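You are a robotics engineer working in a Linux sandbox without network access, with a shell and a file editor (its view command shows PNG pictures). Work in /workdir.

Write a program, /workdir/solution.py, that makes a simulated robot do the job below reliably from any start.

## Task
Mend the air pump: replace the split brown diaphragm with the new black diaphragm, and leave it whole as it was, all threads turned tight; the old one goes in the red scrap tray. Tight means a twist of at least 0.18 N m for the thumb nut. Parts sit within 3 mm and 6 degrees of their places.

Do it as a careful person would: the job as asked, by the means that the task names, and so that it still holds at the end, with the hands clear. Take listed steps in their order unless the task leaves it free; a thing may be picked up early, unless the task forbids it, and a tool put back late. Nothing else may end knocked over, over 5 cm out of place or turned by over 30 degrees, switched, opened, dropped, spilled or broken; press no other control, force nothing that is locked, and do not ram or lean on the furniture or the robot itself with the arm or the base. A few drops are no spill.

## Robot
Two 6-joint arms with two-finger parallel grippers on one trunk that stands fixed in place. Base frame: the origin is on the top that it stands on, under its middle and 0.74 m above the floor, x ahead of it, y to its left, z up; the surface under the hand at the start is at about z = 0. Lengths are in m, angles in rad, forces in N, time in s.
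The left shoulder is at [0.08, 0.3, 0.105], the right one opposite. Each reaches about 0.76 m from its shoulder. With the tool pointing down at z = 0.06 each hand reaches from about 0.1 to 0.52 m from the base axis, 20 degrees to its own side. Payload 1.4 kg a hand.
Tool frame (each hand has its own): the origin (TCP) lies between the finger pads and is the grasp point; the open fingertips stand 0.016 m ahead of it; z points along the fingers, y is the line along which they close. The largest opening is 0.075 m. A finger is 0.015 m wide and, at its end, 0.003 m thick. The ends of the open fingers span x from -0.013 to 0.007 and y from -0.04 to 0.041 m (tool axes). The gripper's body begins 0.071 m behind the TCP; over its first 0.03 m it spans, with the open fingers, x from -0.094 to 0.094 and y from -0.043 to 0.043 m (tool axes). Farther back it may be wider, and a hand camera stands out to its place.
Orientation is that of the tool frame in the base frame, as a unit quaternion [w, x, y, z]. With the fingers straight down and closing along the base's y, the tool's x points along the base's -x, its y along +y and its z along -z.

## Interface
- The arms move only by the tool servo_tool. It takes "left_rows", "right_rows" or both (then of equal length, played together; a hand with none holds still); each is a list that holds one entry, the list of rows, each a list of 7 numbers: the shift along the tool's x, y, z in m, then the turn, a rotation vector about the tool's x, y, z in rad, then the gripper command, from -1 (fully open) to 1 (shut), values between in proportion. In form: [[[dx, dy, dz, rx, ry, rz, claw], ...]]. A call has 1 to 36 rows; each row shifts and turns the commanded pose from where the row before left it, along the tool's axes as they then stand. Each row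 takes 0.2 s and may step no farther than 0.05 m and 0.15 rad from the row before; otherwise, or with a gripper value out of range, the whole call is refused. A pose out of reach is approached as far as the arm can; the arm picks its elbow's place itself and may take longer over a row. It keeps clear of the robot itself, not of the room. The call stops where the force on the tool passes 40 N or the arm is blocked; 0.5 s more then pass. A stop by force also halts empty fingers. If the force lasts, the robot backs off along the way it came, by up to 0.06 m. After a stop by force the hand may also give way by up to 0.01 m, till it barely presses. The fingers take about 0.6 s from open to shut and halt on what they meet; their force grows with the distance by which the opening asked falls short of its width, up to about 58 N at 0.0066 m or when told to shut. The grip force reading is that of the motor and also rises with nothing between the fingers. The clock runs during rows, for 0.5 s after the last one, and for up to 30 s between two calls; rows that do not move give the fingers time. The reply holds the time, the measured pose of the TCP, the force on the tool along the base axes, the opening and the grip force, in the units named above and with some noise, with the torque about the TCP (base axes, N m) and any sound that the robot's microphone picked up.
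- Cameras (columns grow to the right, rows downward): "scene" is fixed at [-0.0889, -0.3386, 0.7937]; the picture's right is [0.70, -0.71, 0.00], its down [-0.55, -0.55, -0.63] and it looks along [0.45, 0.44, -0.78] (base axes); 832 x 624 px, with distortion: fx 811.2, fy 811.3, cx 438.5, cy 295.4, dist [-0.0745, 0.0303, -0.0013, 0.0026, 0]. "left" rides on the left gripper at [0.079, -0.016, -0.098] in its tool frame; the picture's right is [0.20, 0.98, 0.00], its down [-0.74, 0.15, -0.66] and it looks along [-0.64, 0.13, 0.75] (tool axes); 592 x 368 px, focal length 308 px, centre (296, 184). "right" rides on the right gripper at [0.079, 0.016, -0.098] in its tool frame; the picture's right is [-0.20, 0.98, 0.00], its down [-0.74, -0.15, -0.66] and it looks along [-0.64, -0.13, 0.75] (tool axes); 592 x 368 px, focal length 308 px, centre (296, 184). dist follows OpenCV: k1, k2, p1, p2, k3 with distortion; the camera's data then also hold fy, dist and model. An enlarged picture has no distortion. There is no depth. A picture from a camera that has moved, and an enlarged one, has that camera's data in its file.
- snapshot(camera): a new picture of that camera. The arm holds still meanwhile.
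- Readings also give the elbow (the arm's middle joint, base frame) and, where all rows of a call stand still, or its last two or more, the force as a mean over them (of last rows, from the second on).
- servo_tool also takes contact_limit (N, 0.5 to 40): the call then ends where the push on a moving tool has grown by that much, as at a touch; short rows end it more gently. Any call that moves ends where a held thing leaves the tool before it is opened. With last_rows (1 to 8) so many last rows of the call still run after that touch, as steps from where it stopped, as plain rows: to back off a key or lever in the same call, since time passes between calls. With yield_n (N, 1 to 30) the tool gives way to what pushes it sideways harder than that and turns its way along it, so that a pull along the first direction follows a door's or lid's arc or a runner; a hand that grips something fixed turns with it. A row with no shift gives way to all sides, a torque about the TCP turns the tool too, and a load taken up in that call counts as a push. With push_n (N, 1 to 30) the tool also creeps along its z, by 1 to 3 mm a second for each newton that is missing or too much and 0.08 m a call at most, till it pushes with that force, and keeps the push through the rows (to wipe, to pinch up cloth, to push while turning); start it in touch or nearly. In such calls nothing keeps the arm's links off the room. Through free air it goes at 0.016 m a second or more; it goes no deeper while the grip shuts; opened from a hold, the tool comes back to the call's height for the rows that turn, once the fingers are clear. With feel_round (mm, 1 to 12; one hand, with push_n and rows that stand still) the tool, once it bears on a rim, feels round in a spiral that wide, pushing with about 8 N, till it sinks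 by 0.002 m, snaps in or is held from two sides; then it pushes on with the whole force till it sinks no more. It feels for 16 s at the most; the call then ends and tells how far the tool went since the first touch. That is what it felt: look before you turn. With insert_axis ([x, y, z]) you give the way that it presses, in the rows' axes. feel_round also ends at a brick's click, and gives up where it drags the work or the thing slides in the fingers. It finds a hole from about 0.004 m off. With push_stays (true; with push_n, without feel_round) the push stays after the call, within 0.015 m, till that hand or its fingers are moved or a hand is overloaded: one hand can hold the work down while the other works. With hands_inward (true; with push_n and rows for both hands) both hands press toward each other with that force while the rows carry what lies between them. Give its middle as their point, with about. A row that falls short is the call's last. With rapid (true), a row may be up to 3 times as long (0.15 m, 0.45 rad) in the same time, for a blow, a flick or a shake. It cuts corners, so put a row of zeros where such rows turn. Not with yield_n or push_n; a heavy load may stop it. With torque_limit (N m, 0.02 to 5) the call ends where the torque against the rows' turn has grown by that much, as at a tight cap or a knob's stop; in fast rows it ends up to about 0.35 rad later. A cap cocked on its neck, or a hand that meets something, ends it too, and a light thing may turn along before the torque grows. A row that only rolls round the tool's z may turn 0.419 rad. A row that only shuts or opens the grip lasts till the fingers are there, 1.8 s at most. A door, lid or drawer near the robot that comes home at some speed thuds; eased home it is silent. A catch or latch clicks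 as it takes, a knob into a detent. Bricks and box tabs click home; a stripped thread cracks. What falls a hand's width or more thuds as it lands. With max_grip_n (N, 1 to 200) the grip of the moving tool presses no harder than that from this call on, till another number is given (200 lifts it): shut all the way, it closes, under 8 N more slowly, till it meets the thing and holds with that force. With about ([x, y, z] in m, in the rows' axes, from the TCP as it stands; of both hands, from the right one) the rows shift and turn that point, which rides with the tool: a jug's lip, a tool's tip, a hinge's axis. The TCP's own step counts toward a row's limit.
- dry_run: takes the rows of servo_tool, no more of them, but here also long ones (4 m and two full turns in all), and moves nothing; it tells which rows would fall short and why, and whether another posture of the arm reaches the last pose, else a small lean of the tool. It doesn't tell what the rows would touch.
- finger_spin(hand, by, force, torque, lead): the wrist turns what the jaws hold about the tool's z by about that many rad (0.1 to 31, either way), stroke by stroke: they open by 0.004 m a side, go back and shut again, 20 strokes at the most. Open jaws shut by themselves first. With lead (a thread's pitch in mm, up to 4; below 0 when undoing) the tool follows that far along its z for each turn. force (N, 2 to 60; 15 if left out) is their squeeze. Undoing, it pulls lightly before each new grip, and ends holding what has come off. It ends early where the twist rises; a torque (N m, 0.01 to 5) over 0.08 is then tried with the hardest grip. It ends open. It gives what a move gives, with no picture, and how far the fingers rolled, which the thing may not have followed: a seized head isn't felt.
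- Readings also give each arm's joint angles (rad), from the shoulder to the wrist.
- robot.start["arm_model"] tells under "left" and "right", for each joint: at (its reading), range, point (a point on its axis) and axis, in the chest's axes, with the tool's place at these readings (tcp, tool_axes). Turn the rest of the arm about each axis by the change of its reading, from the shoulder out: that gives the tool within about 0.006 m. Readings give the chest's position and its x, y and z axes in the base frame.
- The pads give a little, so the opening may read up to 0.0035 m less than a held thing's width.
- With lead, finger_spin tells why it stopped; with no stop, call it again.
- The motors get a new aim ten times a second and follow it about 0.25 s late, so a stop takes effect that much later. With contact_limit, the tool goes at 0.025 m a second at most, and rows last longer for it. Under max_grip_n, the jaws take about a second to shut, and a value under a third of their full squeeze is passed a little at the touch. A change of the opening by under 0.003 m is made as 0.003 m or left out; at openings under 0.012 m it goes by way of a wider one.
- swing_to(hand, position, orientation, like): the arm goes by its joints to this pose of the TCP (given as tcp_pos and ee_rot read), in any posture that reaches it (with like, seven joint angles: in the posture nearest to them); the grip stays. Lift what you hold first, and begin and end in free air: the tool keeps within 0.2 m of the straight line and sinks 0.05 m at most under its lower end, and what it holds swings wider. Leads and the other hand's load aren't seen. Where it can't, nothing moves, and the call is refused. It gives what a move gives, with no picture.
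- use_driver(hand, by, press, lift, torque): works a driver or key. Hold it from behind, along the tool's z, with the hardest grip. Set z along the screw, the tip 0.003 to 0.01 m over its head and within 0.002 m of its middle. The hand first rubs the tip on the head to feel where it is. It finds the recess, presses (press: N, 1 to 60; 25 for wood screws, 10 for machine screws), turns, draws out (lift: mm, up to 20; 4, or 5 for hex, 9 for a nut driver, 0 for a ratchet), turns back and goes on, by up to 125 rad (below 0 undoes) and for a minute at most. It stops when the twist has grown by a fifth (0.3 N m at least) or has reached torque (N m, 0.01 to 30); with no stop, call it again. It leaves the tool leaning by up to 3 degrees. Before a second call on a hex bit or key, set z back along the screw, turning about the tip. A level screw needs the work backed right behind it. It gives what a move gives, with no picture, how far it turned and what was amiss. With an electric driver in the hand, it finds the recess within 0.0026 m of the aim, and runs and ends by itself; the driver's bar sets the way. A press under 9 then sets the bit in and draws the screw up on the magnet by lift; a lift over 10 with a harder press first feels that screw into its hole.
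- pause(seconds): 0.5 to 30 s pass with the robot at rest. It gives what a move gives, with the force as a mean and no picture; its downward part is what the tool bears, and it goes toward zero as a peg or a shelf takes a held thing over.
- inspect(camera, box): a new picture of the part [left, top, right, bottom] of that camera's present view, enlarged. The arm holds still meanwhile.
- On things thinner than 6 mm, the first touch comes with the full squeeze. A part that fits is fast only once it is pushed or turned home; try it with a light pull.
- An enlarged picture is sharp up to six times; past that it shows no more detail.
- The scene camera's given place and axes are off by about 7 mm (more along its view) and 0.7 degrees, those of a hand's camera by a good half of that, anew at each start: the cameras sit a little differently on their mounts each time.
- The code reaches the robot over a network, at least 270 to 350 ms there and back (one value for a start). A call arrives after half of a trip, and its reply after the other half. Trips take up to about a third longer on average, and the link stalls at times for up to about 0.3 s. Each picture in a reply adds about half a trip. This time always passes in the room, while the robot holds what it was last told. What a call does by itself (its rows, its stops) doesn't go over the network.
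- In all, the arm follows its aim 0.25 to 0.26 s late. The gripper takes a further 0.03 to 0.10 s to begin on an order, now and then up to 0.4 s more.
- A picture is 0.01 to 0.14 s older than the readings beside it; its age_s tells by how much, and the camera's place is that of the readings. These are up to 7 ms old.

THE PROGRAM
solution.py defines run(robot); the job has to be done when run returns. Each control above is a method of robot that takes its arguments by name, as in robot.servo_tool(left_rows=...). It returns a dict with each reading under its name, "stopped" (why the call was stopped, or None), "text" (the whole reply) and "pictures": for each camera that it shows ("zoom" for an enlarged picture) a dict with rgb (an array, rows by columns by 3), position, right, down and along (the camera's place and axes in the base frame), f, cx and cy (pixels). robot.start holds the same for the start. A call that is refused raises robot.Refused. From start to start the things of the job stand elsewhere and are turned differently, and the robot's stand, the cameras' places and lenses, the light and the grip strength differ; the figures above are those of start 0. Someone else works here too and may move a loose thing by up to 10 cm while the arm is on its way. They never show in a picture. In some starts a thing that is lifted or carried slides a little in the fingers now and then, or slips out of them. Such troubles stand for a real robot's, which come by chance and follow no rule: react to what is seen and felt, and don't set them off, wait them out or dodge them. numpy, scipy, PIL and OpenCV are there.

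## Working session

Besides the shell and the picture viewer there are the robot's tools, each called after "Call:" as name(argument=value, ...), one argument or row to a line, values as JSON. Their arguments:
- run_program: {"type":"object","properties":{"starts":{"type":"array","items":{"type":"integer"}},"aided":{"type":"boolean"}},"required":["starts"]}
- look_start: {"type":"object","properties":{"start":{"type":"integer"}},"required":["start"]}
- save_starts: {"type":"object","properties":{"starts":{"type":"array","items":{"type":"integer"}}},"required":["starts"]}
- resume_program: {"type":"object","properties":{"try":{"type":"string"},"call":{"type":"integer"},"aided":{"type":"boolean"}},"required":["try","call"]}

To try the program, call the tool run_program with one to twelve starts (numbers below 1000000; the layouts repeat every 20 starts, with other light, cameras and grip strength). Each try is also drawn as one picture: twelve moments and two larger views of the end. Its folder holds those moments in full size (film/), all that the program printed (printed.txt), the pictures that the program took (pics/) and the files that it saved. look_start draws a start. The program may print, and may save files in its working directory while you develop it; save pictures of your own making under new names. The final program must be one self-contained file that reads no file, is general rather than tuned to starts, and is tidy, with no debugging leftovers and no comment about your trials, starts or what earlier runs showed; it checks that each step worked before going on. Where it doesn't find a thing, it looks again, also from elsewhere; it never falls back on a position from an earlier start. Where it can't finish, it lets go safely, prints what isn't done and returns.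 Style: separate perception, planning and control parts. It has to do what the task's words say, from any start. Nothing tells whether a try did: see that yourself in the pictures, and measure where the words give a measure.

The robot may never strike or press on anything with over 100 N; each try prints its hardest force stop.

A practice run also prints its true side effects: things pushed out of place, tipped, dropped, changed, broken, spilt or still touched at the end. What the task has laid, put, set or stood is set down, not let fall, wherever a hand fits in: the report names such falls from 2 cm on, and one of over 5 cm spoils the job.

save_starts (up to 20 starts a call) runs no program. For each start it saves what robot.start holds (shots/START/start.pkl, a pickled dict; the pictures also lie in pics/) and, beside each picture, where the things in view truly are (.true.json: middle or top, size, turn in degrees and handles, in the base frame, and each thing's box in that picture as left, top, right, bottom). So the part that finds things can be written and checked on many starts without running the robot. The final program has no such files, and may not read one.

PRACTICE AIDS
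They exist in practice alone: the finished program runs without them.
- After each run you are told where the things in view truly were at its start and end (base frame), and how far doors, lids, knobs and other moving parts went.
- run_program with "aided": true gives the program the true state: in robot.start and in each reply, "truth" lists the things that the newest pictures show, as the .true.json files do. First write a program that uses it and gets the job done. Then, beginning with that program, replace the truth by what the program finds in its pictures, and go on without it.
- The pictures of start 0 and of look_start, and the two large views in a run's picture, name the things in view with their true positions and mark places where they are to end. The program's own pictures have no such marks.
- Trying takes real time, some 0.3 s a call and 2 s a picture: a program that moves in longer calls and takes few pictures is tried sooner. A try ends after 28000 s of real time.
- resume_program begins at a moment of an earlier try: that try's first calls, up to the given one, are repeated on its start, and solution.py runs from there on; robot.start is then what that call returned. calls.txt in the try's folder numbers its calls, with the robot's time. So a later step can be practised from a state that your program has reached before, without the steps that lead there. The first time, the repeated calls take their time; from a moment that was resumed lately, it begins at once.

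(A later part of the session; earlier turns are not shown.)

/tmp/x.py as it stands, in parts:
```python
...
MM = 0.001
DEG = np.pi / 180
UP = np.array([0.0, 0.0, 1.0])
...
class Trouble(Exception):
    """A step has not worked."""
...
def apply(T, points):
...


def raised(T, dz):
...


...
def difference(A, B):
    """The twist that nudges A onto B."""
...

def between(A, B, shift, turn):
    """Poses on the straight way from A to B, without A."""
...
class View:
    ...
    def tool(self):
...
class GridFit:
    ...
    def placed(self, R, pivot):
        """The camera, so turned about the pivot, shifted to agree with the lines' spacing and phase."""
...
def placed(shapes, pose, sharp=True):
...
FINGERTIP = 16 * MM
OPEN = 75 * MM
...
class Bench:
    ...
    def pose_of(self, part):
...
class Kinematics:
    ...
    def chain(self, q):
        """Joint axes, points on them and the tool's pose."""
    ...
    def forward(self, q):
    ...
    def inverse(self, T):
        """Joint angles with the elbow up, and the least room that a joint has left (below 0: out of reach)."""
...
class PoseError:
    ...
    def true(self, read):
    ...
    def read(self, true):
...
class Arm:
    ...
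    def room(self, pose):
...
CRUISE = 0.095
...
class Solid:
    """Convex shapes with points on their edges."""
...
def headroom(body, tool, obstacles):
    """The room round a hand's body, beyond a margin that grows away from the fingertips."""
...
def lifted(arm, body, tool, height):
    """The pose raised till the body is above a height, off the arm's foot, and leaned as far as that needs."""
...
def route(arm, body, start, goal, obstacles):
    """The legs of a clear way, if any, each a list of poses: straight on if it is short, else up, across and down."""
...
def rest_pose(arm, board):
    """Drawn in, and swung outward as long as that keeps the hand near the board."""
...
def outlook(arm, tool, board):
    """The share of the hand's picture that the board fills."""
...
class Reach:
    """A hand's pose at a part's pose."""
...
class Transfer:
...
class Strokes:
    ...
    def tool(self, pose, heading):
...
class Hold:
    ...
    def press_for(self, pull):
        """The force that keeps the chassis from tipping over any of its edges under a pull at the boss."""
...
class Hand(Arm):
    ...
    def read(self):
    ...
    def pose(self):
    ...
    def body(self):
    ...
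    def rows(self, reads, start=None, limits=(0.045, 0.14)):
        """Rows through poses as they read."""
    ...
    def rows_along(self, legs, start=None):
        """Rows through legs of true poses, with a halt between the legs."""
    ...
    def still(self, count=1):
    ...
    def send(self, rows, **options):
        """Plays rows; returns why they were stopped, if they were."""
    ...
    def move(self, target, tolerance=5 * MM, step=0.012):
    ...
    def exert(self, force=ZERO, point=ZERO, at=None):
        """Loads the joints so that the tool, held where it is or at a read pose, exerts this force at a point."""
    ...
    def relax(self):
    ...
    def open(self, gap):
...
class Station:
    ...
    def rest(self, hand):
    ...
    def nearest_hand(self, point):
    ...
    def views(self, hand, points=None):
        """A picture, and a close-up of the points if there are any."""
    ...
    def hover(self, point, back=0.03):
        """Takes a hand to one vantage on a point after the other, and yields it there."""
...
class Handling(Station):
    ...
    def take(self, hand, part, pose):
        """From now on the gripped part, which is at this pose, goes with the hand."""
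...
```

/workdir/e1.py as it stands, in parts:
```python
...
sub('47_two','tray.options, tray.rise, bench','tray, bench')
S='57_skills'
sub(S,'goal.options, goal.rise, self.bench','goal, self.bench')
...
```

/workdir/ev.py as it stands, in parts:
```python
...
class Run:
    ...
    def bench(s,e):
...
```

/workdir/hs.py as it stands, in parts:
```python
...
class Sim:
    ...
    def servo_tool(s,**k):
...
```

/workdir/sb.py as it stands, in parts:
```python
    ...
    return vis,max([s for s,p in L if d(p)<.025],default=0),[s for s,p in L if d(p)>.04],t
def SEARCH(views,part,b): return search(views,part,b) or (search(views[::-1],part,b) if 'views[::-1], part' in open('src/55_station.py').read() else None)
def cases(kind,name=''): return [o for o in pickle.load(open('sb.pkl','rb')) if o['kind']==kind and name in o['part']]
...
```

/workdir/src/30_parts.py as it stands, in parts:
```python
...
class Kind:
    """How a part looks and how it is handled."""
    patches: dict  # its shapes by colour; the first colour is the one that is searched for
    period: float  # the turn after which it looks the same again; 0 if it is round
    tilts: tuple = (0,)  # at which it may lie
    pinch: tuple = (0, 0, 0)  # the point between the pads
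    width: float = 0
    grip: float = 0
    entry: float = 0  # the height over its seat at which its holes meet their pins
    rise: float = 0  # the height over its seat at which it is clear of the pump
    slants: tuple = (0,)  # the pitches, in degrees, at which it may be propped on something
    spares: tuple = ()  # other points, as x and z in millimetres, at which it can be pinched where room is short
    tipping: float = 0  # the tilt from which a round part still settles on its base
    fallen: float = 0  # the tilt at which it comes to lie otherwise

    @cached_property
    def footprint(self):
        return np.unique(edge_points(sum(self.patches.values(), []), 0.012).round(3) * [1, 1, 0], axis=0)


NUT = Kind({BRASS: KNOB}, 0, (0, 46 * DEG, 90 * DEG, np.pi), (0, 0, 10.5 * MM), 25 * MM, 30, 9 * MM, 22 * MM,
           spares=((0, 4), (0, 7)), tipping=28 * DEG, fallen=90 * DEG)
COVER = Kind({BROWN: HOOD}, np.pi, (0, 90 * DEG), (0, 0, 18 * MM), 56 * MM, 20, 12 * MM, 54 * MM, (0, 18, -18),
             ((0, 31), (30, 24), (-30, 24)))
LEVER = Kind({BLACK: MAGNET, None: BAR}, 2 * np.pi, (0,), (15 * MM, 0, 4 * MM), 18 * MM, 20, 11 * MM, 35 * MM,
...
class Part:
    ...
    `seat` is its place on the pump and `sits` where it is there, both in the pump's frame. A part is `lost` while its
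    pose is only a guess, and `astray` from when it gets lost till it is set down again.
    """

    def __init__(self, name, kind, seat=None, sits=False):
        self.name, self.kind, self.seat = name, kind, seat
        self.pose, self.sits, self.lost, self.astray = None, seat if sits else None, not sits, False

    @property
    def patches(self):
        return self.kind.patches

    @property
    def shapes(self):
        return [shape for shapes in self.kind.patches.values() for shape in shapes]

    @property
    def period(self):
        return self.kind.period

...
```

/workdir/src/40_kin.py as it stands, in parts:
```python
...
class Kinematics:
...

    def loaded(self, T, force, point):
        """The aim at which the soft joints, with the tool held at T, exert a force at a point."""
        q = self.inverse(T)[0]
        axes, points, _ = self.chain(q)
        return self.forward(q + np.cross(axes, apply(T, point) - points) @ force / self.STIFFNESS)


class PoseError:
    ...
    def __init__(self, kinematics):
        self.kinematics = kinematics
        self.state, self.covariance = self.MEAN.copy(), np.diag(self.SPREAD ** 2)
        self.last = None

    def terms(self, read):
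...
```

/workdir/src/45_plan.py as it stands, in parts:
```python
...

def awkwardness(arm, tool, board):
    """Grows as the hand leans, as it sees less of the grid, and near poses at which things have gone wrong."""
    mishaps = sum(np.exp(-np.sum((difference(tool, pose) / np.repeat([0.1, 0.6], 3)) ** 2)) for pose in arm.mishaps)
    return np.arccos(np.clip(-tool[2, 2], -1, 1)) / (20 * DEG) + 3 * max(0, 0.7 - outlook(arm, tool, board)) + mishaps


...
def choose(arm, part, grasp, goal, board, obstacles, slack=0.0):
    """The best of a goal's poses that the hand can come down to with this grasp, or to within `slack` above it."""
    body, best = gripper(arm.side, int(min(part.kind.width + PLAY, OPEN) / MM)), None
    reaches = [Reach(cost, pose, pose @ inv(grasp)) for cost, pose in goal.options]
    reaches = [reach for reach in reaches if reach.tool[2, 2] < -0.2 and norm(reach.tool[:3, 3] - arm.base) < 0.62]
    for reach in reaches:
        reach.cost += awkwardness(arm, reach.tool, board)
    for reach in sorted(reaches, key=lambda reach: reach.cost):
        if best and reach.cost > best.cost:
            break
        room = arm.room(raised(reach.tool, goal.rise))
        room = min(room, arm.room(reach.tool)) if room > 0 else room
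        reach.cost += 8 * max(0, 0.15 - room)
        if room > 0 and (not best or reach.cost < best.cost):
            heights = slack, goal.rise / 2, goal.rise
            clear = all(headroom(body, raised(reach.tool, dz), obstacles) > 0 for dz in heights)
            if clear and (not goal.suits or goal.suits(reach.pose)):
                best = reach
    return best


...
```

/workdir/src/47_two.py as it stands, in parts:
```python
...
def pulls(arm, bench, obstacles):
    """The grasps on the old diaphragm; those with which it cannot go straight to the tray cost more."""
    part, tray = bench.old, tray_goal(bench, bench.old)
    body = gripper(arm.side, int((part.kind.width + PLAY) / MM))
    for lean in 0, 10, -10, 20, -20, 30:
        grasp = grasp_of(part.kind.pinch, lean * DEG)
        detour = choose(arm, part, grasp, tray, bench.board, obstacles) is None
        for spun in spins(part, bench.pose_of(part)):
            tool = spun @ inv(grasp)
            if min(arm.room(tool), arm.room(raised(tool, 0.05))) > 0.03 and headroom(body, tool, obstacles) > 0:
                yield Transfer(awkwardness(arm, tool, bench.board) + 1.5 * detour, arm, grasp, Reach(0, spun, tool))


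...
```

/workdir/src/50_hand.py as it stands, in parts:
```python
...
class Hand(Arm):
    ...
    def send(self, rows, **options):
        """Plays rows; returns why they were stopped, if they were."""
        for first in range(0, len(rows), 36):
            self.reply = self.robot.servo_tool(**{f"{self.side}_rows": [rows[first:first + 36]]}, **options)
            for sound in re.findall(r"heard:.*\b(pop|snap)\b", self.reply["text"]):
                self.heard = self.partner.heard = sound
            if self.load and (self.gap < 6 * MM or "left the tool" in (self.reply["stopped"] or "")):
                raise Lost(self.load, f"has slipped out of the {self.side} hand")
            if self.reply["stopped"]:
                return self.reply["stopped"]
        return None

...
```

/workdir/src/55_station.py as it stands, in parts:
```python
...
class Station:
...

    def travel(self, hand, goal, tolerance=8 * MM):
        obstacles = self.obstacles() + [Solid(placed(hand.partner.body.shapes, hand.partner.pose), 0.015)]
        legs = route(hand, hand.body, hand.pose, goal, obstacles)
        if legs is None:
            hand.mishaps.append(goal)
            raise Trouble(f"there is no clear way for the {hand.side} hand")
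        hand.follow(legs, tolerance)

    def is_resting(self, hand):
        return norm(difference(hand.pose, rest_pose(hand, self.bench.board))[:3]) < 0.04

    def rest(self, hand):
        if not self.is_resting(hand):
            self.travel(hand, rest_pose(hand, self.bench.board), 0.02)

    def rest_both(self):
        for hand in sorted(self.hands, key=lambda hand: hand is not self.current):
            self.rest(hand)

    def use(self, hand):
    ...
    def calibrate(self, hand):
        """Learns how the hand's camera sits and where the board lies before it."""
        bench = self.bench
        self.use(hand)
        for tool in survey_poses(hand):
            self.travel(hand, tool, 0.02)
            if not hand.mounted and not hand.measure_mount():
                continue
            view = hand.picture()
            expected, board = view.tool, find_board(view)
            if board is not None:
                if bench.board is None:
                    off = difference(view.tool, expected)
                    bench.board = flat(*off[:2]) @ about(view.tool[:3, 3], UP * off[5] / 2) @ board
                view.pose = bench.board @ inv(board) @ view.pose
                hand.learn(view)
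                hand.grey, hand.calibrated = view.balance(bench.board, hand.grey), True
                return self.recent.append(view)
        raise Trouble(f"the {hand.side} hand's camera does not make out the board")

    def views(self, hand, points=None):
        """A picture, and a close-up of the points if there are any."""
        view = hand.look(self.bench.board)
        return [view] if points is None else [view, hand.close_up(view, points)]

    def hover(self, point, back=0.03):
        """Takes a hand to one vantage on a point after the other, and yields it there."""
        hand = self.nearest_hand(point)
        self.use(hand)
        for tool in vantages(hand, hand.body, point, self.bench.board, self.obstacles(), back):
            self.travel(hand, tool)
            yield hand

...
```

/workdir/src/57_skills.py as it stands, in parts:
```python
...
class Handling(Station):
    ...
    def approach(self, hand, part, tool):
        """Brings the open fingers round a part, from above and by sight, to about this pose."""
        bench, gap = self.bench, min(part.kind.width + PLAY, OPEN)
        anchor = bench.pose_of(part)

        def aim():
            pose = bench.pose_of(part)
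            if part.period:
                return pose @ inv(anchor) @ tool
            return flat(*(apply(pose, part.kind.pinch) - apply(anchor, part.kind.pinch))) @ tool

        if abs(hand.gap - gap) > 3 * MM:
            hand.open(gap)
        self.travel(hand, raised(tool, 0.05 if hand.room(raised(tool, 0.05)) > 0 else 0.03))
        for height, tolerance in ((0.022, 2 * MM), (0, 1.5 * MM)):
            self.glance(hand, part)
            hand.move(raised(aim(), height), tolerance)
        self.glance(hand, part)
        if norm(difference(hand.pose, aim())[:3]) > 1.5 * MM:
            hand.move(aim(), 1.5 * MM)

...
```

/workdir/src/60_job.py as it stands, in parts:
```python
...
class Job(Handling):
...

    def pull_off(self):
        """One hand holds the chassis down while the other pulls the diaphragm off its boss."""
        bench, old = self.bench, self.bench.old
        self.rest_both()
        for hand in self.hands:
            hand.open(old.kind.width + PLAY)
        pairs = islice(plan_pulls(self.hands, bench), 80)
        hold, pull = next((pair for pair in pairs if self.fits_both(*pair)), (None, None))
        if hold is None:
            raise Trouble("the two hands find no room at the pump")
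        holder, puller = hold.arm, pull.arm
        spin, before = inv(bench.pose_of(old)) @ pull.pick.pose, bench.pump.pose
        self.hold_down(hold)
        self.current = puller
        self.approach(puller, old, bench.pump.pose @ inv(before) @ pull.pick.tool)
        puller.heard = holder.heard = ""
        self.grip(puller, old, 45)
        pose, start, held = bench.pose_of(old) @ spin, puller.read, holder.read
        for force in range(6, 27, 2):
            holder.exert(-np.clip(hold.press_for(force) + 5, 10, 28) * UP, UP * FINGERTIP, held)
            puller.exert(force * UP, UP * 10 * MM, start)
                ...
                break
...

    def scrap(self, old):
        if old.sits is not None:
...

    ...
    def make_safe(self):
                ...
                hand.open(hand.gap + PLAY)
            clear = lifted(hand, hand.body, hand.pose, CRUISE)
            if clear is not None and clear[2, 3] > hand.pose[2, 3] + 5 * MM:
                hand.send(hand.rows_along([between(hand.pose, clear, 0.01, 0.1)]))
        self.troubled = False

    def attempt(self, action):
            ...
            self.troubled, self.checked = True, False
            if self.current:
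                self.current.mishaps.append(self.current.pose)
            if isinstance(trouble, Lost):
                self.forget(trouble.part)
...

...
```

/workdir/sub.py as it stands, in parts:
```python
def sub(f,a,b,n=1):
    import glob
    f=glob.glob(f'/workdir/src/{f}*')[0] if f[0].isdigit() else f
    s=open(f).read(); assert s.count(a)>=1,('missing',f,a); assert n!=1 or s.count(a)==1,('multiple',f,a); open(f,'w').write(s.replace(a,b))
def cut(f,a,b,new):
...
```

```bash
cd /workdir; cat sub.py; cat > /tmp/ed1.py <<'E'
import sys; sys.path.insert(0,'/workdir')
from sub import *
# kinematics
sub('40_kin','''    def loaded(self, T, force, point):
        """The aim at which the soft joints, with the tool held at T, exert a force at a point."""
        q = self.inverse(T)[0]
        axes, points, _ = self.chain(q)
        return self.forward(q + np.cross(axes, apply(T, point) - points) @ force / self.STIFFNESS)
''','''    def give(self, T, force, point):
        """How far the soft joints give when the tool, held at T, exerts a force at a point."""
        axes, points, _ = self.chain(self.inverse(T)[0])
        return np.cross(axes, apply(T, point) - points) @ force / self.STIFFNESS

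    def loaded(self, T, force, point):
        """The aim at which the tool, held at T, exerts a force at a point."""
        return self.forward(self.inverse(T)[0] + self.give(T, force, point))
''')
sub('40_kin','''        self.kinematics = kinematics
        self.state, self.covariance = self.MEAN.copy(), np.diag(self.SPREAD ** 2)
        self.last = None
''','''        self.kinematics, self.state = kinematics, self.MEAN.copy()
        self.covariance, self.last = np.diag(self.SPREAD ** 2), None

    def distrust(self):
        self.covariance, self.last = np.diag(self.SPREAD ** 2), None
''')
sub('45_plan','''def awkwardness(arm, tool, board):
    """Grows as the hand leans, as it sees less of the grid, and near poses at which things have gone wrong."""
    mishaps = sum(np.exp(-np.sum((difference(tool, pose) / np.repeat([0.1, 0.6], 3)) ** 2)) for pose in arm.mishaps)
    return np.arccos(np.clip(-tool[2, 2], -1, 1)) / (20 * DEG) + 3 * max(0, 0.7 - outlook(arm, tool, board)) + mishaps
''','''def mishaps_near(arm, tool):
    return sum(np.exp(-np.sum((difference(tool, pose) / np.repeat([0.1, 0.6], 3)) ** 2)) for pose in arm.mishaps)


def awkwardness(arm, tool, board):
    """Grows as the hand leans, as it sees less of the grid, and near poses at which things have gone wrong."""
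    lean = np.arccos(np.clip(-tool[2, 2], -1, 1))
    return lean / (20 * DEG) + 3 * max(0, 0.7 - outlook(arm, tool, board)) + mishaps_near(arm, tool)


def cramp(room):
    """Grows as a joint nears its end."""
    return 8 * max(0, 0.15 - room)
''')
sub('45_plan','reach.cost += 8 * max(0, 0.15 - room)','reach.cost += cramp(room)')
sub('47_two','''    @property
    def cost(self):
        return self.press_for(16) / 4 + np.arccos(-self.tool[2, 2]) / (30 * DEG)
''','''    @cached_property
    def cost(self):
        return self.press_for(16) / 4 + np.arccos(-self.tool[2, 2]) / (30 * DEG) + 2 * mishaps_near(self.arm, self.tool)

    @cached_property
    def strength(self):
        """The hardest press that the joints bear without giving so far that the arm counts as blocked."""
        return min(28, 0.42 / np.abs(self.arm.kinematics.give(self.tool, -UP, UP * FINGERTIP)).max())
''')
sub('47_two','''            if min(arm.room(tool), arm.room(raised(tool, 0.05))) > 0.03 and headroom(body, tool, obstacles) > 0:
                yield Transfer(awkwardness(arm, tool, bench.board) + 1.5 * detour, arm, grasp, Reach(0, spun, tool))
''','''            room = min(arm.room(tool), arm.room(raised(tool, 0.05)))
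            if room > 0.03 and headroom(body, tool, obstacles) > 0:
                cost = awkwardness(arm, tool, bench.board) + cramp(room) + 1.5 * detour
                yield Transfer(cost, arm, grasp, Reach(0, spun, tool))
''')
sub('50_hand','''        """Plays rows; returns why they were stopped, if they were."""
        for first in range(0, len(rows), 36):
            self.reply = self.robot.servo_tool(**{f"{self.side}_rows": [rows[first:first + 36]]}, **options)
''','''        """Plays rows; returns why they were stopped, if they were. A stop takes the load off both arms' joints."""
        for first in range(0, len(rows), 36):
            self.reply = self.robot.servo_tool(**{f"{self.side}_rows": [rows[first:first + 36]]}, **options)
            if self.reply["stopped"]:
                self.aim = self.partner.aim = None
''')
sub('55_station','''    def travel(self, hand, goal, tolerance=8 * MM):
        obstacles = self.obstacles() + [Solid(placed(hand.partner.body.shapes, hand.partner.pose), 0.015)]
        legs = route(hand, hand.body, hand.pose, goal, obstacles)
        if legs is None:
''','''    def way(self, hand, goal):
        obstacles = self.obstacles() + [Solid(placed(hand.partner.body.shapes, hand.partner.pose), 0.015)]
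        return route(hand, hand.body, hand.pose, goal, obstacles)

    def travel(self, hand, goal, tolerance=8 * MM):
        legs = self.way(hand, goal)
        if legs is None:
''')
sub('55_station','''    def is_resting(self, hand):''','''    def lift_clear(self, hand):
        clear = lifted(hand, hand.body, hand.pose, CRUISE)
        if clear is not None and clear[2, 3] > hand.pose[2, 3] + 5 * MM:
            hand.send(hand.rows_along([between(hand.pose, clear, 0.01, 0.1)]))

    def is_resting(self, hand):''')
sub('55_station','''    def rest(self, hand):
        if not self.is_resting(hand):
            self.travel(hand, rest_pose(hand, self.bench.board), 0.02)
''','''    def rest(self, hand):
        """Takes a hand to its resting place; if the other one is in the way, that one goes first."""
        goal, other = rest_pose(hand, self.bench.board), hand.partner
        if not self.is_resting(hand):
            if not self.is_resting(other) and self.way(hand, goal) is None:
                self.travel(other, rest_pose(other, self.bench.board), 0.02)
            self.travel(hand, goal, 0.02)
''')
sub('55_station','''                return self.recent.append(view)
        raise Trouble(f"the {hand.side} hand's camera does not make out the board")
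''','''                self.recent.append(view)
                return self.look_ahead(hand)
        raise Trouble(f"the {hand.side} hand's camera does not make out the board")

    def look_ahead(self, hand):
        """Looks between the two arms as well; with one look alone, a far reach could mistake the grid's squares."""
        for _ in self.hover(self.bench.board[:3, 3] * [1, 0, 0], hand=hand):
            self.recent += self.views(hand)
''')
sub('55_station','''    def hover(self, point, back=0.03):
        """Takes a hand to one vantage on a point after the other, and yields it there."""
        hand = self.nearest_hand(point)
''','''    def hover(self, point, back=0.03, hand=None):
        """Takes a hand to one vantage on a point after the other, and yields it there."""
        hand = hand or self.nearest_hand(point)
''')
sub('57_skills','''        if abs(hand.gap - gap) > 3 * MM:
            hand.open(gap)
''','''        if abs(hand.gap - gap) > 3 * MM:
            self.lift_clear(hand)
            hand.open(gap)
''')
sub('60_job','''            clear = lifted(hand, hand.body, hand.pose, CRUISE)
            if clear is not None and clear[2, 3] > hand.pose[2, 3] + 5 * MM:
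                hand.send(hand.rows_along([between(hand.pose, clear, 0.01, 0.1)]))
''','''            self.lift_clear(hand)
''')
sub('60_job','''            if self.current:
                self.current.mishaps.append(self.current.pose)
''','''            for hand in self.hands:
                if hand is self.current or not self.is_resting(hand):
                    hand.mishaps.append(hand.pose)
''')
sub('60_job','''    def pull_off(self):
''','''    def tug(self, hold, puller):
        """Pulls ever harder while the chassis is pressed down to match; returns whether the diaphragm has come."""
        holder, held, start = hold.arm, hold.arm.read, puller.read
        for force in range(6, 27, 2):
            press = np.clip(hold.press_for(force) + 5, 10, hold.strength)
            if holder.exert(-press * UP, UP * FINGERTIP, held) or puller.exert(force * UP, UP * 10 * MM, start):
                return False
            rise = puller.read[2, 3] - start[2, 3]
            if rise > 2 * MM and puller.heard == "pop":
                return True
            if rise > 8 * MM:
                holder.send(holder.still())
                return holder.read[2, 3] < held[2, 3] + 1 * MM
        return False

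    def pull_off(self):
''')
cut('60_job','''        pose, start, held = bench.pose_of(old) @ spin, puller.read, holder.read
''','''    def scrap(self, old):''','''        grasp, start = inv(puller.pose) @ bench.pose_of(old) @ spin, puller.read
        if not self.tug(hold, puller):
            puller.exert(at=start)
            raise Trouble("the old diaphragm does not come off")
        puller.relax()
        puller.move(raised(puller.error.true(start), 0.045))
        self.take(puller, old, puller.pose @ grasp)
        holder.relax()
        self.rest(puller)
        if not self.is_resting(holder):
            holder.move(raised(holder.pose, 0.03))
            self.rest(holder)
        holder.open(OPEN)

''')
E
python3 /tmp/ed1.py; grep -n "def pull_off" -A42 src/60_job.py
```

```text
def sub(f,a,b,n=1):
    import glob
    f=glob.glob(f'/workdir/src/{f}*')[0] if f[0].isdigit() else f
    s=open(f).read(); assert s.count(a)>=1,('missing',f,a); assert n!=1 or s.count(a)==1,('multiple',f,a); open(f,'w').write(s.replace(a,b))
def cut(f,a,b,new):
    import glob
    f=glob.glob(f'/workdir/src/{f}*')[0]; s=open(f).read(); i=s.index(a); j=s.index(b,i) if b else len(s); open(f,'w').write(s[:i]+new+s[j:])
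176:    def pull_off(self):
177-        """One hand holds the chassis down while the other pulls the diaphragm off its boss."""
178-        bench, old = self.bench, self.bench.old
179-        self.rest_both()
180-        for hand in self.hands:
181-            hand.open(old.kind.width + PLAY)
182-        pairs = islice(plan_pulls(self.hands, bench), 80)
183-        hold, pull = next((pair for pair in pairs if self.fits_both(*pair)), (None, None))
184-        if hold is None:
185-            raise Trouble("the two hands find no room at the pump")
186-        holder, puller = hold.arm, pull.arm
187-        spin, before = inv(bench.pose_of(old)) @ pull.pick.pose, bench.pump.pose
188-        self.hold_down(hold)
189-        self.current = puller
190-        self.approach(puller, old, bench.pump.pose @ inv(before) @ pull.pick.tool)
191-        puller.heard = holder.heard = ""
192-        self.grip(puller, old, 45)
193-        grasp, start = inv(puller.pose) @ bench.pose_of(old) @ spin, puller.read
194-        if not self.tug(hold, puller):
195-            puller.exert(at=start)
196-            raise Trouble("the old diaphragm does not come off")
197-        puller.relax()
198-        puller.move(raised(puller.error.true(start), 0.045))
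199-        self.take(puller, old, puller.pose @ grasp)
200-        holder.relax()
201-        self.rest(puller)
202-        if not self.is_resting(holder):
203-            holder.move(raised(holder.pose, 0.03))
204-            self.rest(holder)
205-        holder.open(OPEN)
206-
207-    def scrap(self, old):
208-        if old.sits is not None:
209-            self.pull_off()
210-        hand, reach, rise = self.fetch(old, tray_goal)
211-        self.set_down(hand, reach, rise)
212-        self.confirm(self.views(hand), old)
213-
214-    def push_home(self, hand, part):
215-        """Presses on the diaphragm, ever harder, till it snaps on."""
216-        start, hand.heard = hand.read, ""
217-        point = apply(inv(hand.pose), part.pose[:3, 3])
218-        for force in range(8, 31, 3):
```

```bash
cd /workdir && wc -l src/* && cat build.sh
```

```text
   124 src/00_head.py
   233 src/10_view.py
   168 src/20_shapes.py
    38 src/22_board.py
    43 src/25_fingers.py
   188 src/30_parts.py
   329 src/32_find.py
   151 src/40_kin.py
   105 src/42_clear.py
   260 src/45_plan.py
   119 src/47_two.py
   192 src/50_hand.py
   181 src/55_station.py
   264 src/57_skills.py
   350 src/60_job.py
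  2745 total
#!/bin/bash
# ./build.sh            -> final solution.py from src/
# ./build.sh dev/x.py.. -> src + dev extras
cd /workdir
if [ $# -eq 0 ]; then cat src/*.py > solution.py; else cat src/*.py dev/80_dev.py "$@" > solution.py; fi
python3 -c "import ast;ast.parse(open('solution.py').read())" && wc -l solution.py
```

```bash
cd /workdir && cat src/60_job.py
```

```text
# ======================================================================================
# Control: the job
# ======================================================================================

PITCH = 1 * MM
THREAD = 6 * MM  # how far a nut goes up before it is free
TIGHT = 0.23  # the twist asked for, 0.18 N m, with a margin for the doubt in the readings


@dataclass
class Step:
    """Something that is to be done, and the part that is handled in it."""
    name: str
    action: partial
    part: Part = None


class Job(Handling):

    def __init__(self, robot):
        super().__init__(robot)
        self.undone, self.tests_stood, self.checked, self.troubled = {}, Counter(), False, False
        self.idle_twists = {hand: [0.07] for hand in self.hands}

    def steps(self):
        """What is left to do, in its order, as things now stand."""
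        bench, steps = self.bench, []

        def add(name, action, part):
            steps.append(Step(name.format(part.name), partial(action, part), part))

        for hand in sorted(self.hands, key=lambda hand: len(hand.mishaps)):
            if not hand.calibrated:
                steps.append(Step(f"find the board with the {hand.side} hand", partial(self.calibrate, hand)))
        steps += [Step(f"find the {part.name}", partial(self.find, part)) for part in bench.parts if part.lost]
        for part in self.lying(bench.old, bench.pump, bench.tray):
            if not is_upright(part.pose) or part.astray and touches_something(bench, part):
                add("stand the {} in a free place", self.park, part)
        unfitted = list(dropwhile(is_seated, [bench.new, bench.lever, bench.cover]))
        for part in bench.nuts + unfitted[:0:-1] if unfitted else []:
            if part.sits is not None:
                add("take off the {}", self.take_off, part)
        old = bench.old
        if old.sits is not None or old.astray or self.holder(old) or not lies_in_tray(bench, old):
            add("put the {} in the scrap tray", self.scrap, old)
        for part in unfitted:
            add("fit the {}", self.fit_diaphragm if part is bench.new else self.put_back, part)
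        for count, name in enumerate(("screw on and tighten the {}", "make sure that the {} is tight")):
            for nut in bench.nuts:
                if unfitted or self.tests_stood[nut] <= count:
                    add(name, self.fit_nut, nut)
        return steps + [Step("check the work", partial(self.inspect))] * (not self.checked)

    def take_off(self, part):
        if part.kind is NUT:
            self.unscrew(part)
        elif part is self.bench.lever:
            self.look_inside()
        self.park(part)

    def strokes(self, nut, clockwise):
        """Stands the open fingers round the nut, ready for a stroke, over and over; yields the hand and its plan."""
        bench = self.bench
        plan = plan_strokes(self.hands, nut, bench, self.obstacles(nut), self.current)
        hand, start = plan.arm, plan.high if clockwise else plan.low
        self.use(hand)
        if norm(apply(hand.pose @ plan.grasp, ZERO) - bench.pose_of(nut)[:3, 3]) > 0.01:
            tools = [plan.tool(bench.pose_of(nut), heading) for heading in np.linspace(plan.low, plan.high, 9)]
            self.approach(hand, nut, min(tools, key=lambda tool: awkwardness(hand, tool, bench.board)))
        else:
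            hand.move(plan.tool(bench.pose_of(nut), np.clip(plan.heading(hand.pose), plan.low, plan.high)))
        while True:
            views = self.views(hand)
            hand.turn(bench.pose_of(nut)[:3, 3], start - plan.heading(hand.pose))
            hand.move(plan.tool(bench.pose_of(nut), start), 2 * MM)
            self.measure(views + self.views(hand), nut)
            tool = plan.tool(bench.pose_of(nut), start)
            if norm(difference(hand.pose, tool)[:3]) > 1.2 * MM:
                hand.move(tool, 1.5 * MM)
            yield hand, plan
            hand.open(nut.kind.width + PLAY)

    def unscrew(self, nut):
        stiff = nut not in self.undone
        self.tests_stood.clear()
        for hand, plan in islice(self.strokes(nut, clockwise=False), 45):
            pivot, span = self.bench.pose_of(nut)[:3, 3], plan.high - plan.low
            self.grip(hand, nut, 58 if stiff else nut.kind.grip)
            if stiff:
                self.twist(hand, pivot, np.arange(1, 6) * 8 * DEG, 14)
                span = plan.high - plan.heading(hand.pose)
            stiff = bool(hand.turn(pivot, span, PITCH * span / (2 * np.pi), torque_limit=0.2))
            self.undone[nut] = self.undone.get(nut, 0.0) + PITCH * span / (2 * np.pi) * (not stiff)
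            if not stiff and self.undone[nut] > THREAD + 0.1 * MM and lift_of(nut) > THREAD - 2 * MM:
                if self.lift_nut(hand, nut):
                    return
        raise Trouble(f"the {nut.name} does not come off")

    def lift_nut(self, hand, nut):
        """Draws the nut off its stud, unless the pump comes up with it."""
        bench, start, sits = self.bench, hand.pose, nut.sits
        position = (bench.pump.pose @ nut.seat)[:3, 3] + UP * THREAD
        self.take(hand, nut, flat(*position, yaw_of(start) + np.pi))
        hand.move(raised(start, 9 * MM), step=3 * MM)
        view = self.check_hold(hand)[0]
        if pump_stays_down(view, bench, nut, 9 * MM):
            hand.move(raised(start, 0.018))
            return True
        hand.move(start, step=3 * MM)
        hand.load, nut.sits = None, sits
        return False

    def twist(self, hand, pivot, angles, press, enough=np.inf):
        """Turns the gripped nut slowly while pressing the pump down; returns the greatest twist felt three times.

        It ends early when the twist is enough, or drops because something slips.
        """
        start, point, felt = hand.pose, apply(inv(hand.pose), pivot), [0.0] * 3
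        hand.exert(-press * UP, point)
        for angle in angles:
            hand.exert(-press * UP, point, hand.error.read(about(pivot, UP * angle) @ start))
            torque = -np.sign(angle) * hand.reading("wrist_torque")[2]
            insort(felt, torque)
            if felt[-3] > enough or torque < felt[-2] - 0.1:
                break
        hand.relax()
        return felt[-3]

    def look_inside(self):
        """With the cover off it shows which end of the pump is which."""
        bench = self.bench
        judge = Likeness(self.views_of(bench.pump), bench.pump, bench)
        sighting = best_of(Sighting(judge, bench.pump.pose @ flat(yaw=yaw)) for yaw in (0, np.pi))
        if sighting is None:
            raise Lost(bench.pump)
        bench.pump.place(sighting.pose)
        self.measure(judge.views, bench.lever)

    def fits_both(self, hold, pull):
        """Asks the robot whether the two arms get to these poses, one after the other, without meeting."""
        ways = hold.arm.way_to(hold.tool), pull.arm.way_to(pull.pick.tool)
        rows = {f"{hold.arm.side}_rows": [ways[0] + hold.arm.still(len(ways[1]))],
                f"{pull.arm.side}_rows": [pull.arm.still(len(ways[0])) + ways[1]]}
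        return "short" not in self.robot.dry_run(**rows)["text"]

    def hold_down(self, hold):
        hand, pump = hold.arm, self.bench.pump
        relation = inv(pump.pose) @ hold.tool
        hand.shut(10)
        self.travel(hand, raised(hold.tool, 0.05))
        for height in (0.018, 5 * MM):
            self.glance(hand, pump)
            hand.move(raised(pump.pose @ relation, height), 2 * MM)
        hand.look(self.bench.board)
        hand.move(raised(pump.pose @ relation, 3 * MM), 1.5 * MM)
        hand.sink(5 * MM, 2 * MM)
        hand.exert(-5 * UP, UP * FINGERTIP)

    def tug(self, hold, puller):
        """Pulls ever harder while the chassis is pressed down to match; returns whether the diaphragm has come."""
        holder, held, start = hold.arm, hold.arm.read, puller.read
        for force in range(6, 27, 2):
            press = np.clip(hold.press_for(force) + 5, 10, hold.strength)
            if holder.exert(-press * UP, UP * FINGERTIP, held) or puller.exert(force * UP, UP * 10 * MM, start):
                return False
            rise = puller.read[2, 3] - start[2, 3]
            if rise > 2 * MM and puller.heard == "pop":
                return True
            if rise > 8 * MM:
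                holder.send(holder.still())
                return holder.read[2, 3] < held[2, 3] + 1 * MM
        return False

    def pull_off(self):
        """One hand holds the chassis down while the other pulls the diaphragm off its boss."""
        bench, old = self.bench, self.bench.old
        self.rest_both()
        for hand in self.hands:
            hand.open(old.kind.width + PLAY)
        pairs = islice(plan_pulls(self.hands, bench), 80)
        hold, pull = next((pair for pair in pairs if self.fits_both(*pair)), (None, None))
        if hold is None:
            raise Trouble("the two hands find no room at the pump")
        holder, puller = hold.arm, pull.arm
        spin, before = inv(bench.pose_of(old)) @ pull.pick.pose, bench.pump.pose
        self.hold_down(hold)
        self.current = puller
        self.approach(puller, old, bench.pump.pose @ inv(before) @ pull.pick.tool)
        puller.heard = holder.heard = ""
        self.grip(puller, old, 45)
        grasp, start = inv(puller.pose) @ bench.pose_of(old) @ spin, puller.read
        if not self.tug(hold, puller):
            puller.exert(at=start)
            raise Trouble("the old diaphragm does not come off")
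        puller.relax()
        puller.move(raised(puller.error.true(start), 0.045))
        self.take(puller, old, puller.pose @ grasp)
        holder.relax()
        self.rest(puller)
        if not self.is_resting(holder):
            holder.move(raised(holder.pose, 0.03))
            self.rest(holder)
        holder.open(OPEN)

    def scrap(self, old):
        if old.sits is not None:
            self.pull_off()
        hand, reach, rise = self.fetch(old, tray_goal)
        self.set_down(hand, reach, rise)
        self.confirm(self.views(hand), old)

    def push_home(self, hand, part):
        """Presses on the diaphragm, ever harder, till it snaps on."""
        start, hand.heard = hand.read, ""
        point = apply(inv(hand.pose), part.pose[:3, 3])
        for force in range(8, 31, 3):
            hand.exert(-force * UP, point, start)
            if hand.heard == "snap" or start[2, 3] - hand.read[2, 3] > 7 * MM:
                break
        hand.relax()

    def fit_diaphragm(self, new):
        if new.sits is None:
            hand, reach, _ = self.fetch(new, seat_goal)
            self.engage(hand, new, reach)
        elif plan := self.plan(new, lambda hand, grasp: seat_goal(self.bench, new)):
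            hand = self.seize(new, plan)
        else:
            raise Trouble("no hand gets at the new diaphragm")
        hand.shut(50)
        self.push_home(hand, new)
        self.let_go(hand, new)

    def put_back(self, part):
        hand, reach, _ = self.fetch(part, seat_goal)
        goal = self.engage(hand, part, reach)
        hand.sink(part.pose[2, 3] - goal[2, 3] + 2 * MM, 2 * MM)
        self.let_go(hand, part)

    def start_nut(self, nut):
        hand, reach, _ = self.fetch(nut, seat_goal)
        self.engage(hand, nut, reach)
        hand.open(nut.kind.width + PLAY)
        nut.sits, nut.astray = raised(nut.seat, THREAD), False

    def fit_nut(self, nut):
        """Screws a nut down till it stands a test twist; if it gives way, the other one is to be tested again."""
        bench, snug, press, lift = self.bench, self.tests_stood[nut] > 0, 18, THREAD
        if nut.sits is None:
            self.start_nut(nut)
        for hand, plan in islice(self.strokes(nut, clockwise=True), 45):
            pivot, span, lift = bench.pose_of(nut)[:3, 3], plan.high - plan.low, min(lift, lift_of(nut))
            if snug and lift < THREAD / 2:
                self.grip(hand, nut, 58)
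                friction = np.median(self.idle_twists[hand])
                twist = self.twist(hand, pivot, -np.arange(2, 10) * 3 * DEG, press, friction + TIGHT) - friction
                if twist > TIGHT:
                    self.tests_stood[nut] += 1
                    hand.open(nut.kind.width + PLAY)
                    return hand.move(raised(hand.pose, 0.025))
                snug, press = twist > 0.08, min(press + 2, 22)
            else:
                self.grip(hand, nut, nut.kind.grip)
                snug = bool(hand.turn(pivot, -span, -PITCH * span / (2 * np.pi), torque_limit=0.15))
                if not snug and lift > THREAD / 3:
                    self.idle_twists[hand].append(hand.reading("wrist_torque")[2])
            self.tests_stood &= Counter(other for other in bench.nuts if other is not nut)
        raise Trouble(f"the {nut.name} does not get tight")

    def inspect(self):
        """Looks once more at all that has been put in place; what is amiss comes back among the steps."""
        bench = self.bench
        for part in (*bench.nuts, bench.cover, bench.tray, bench.old):
            self.measure(self.views_of(part), part)
        for nut in bench.nuts:
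            if not is_seated(nut):
                del self.tests_stood[nut]
        self.checked = True

    def make_safe(self):
        """After trouble: takes all force off the work, lets go of what cannot be carried and lifts the hands clear."""
        for hand in self.hands:
            hand.relax()
        for hand in sorted(self.hands, key=lambda hand: hand is not self.current):
            if hand.claw == 1 and not hand.load and hand.gap > 6 * MM:
                hand.open(hand.gap + PLAY)
            self.lift_clear(hand)
        self.troubled = False

    def attempt(self, action):
        """Whether an action has worked; what has gone wrong in it is noted."""
        try:
            if self.troubled:
                self.make_safe()
            action()
        except (Trouble, self.robot.Refused) as trouble:
            print(f"Trouble: {trouble}.")
            self.troubled, self.checked = True, False
            for hand in self.hands:
                if hand is self.current or not self.is_resting(hand):
                    hand.mishaps.append(hand.pose)
            if isinstance(trouble, Lost):
                self.forget(trouble.part)
                del self.tests_stood[trouble.part]
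        return not self.troubled

    def park_loads(self, kept=None):
        for hand in self.hands:
            if hand.load not in (None, kept):
                self.park(hand.load)

    def do(self, step):
        if step.part:
            self.park_loads(step.part)
        step.action()

    def work(self):
        """Takes the next step, over and over, till none is left or one has been tried too often.

        A loose part that has given trouble is looked for anew.
        """
        tries = Counter()
        while (steps := self.steps()) and tries[steps[0].name] < 10:
            tries[steps[0].name] += 1
            if not self.attempt(partial(self.do, steps[0])) and steps[0].part in self.lying():
                self.forget(steps[0].part)

    def lower_loads(self):
        """Sets down whatever is still held, right where the hand is."""
        for hand in self.hands:
            if hand.load:
                down = between(hand.pose, raised(hand.pose, -apply(hand.pose, hand.body.points)[:, 2].min()), 4 * MM, 1)
                hand.send(hand.rows_along([down]), contact_limit=5)
                hand.open(OPEN)
                self.make_safe()

    def finish(self):
        """Leaves the hands empty and clear of the work."""
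        for action in (self.park_loads, self.lower_loads, self.rest_both):
            any(self.attempt(action) for _ in range(3))


def run(robot):
    job = Job(robot)
    job.work()
    undone = [step.name for step in job.steps()]
    job.finish()
    print(f"Not done: {'; '.join(undone)}." if undone else "The pump is mended.")
```

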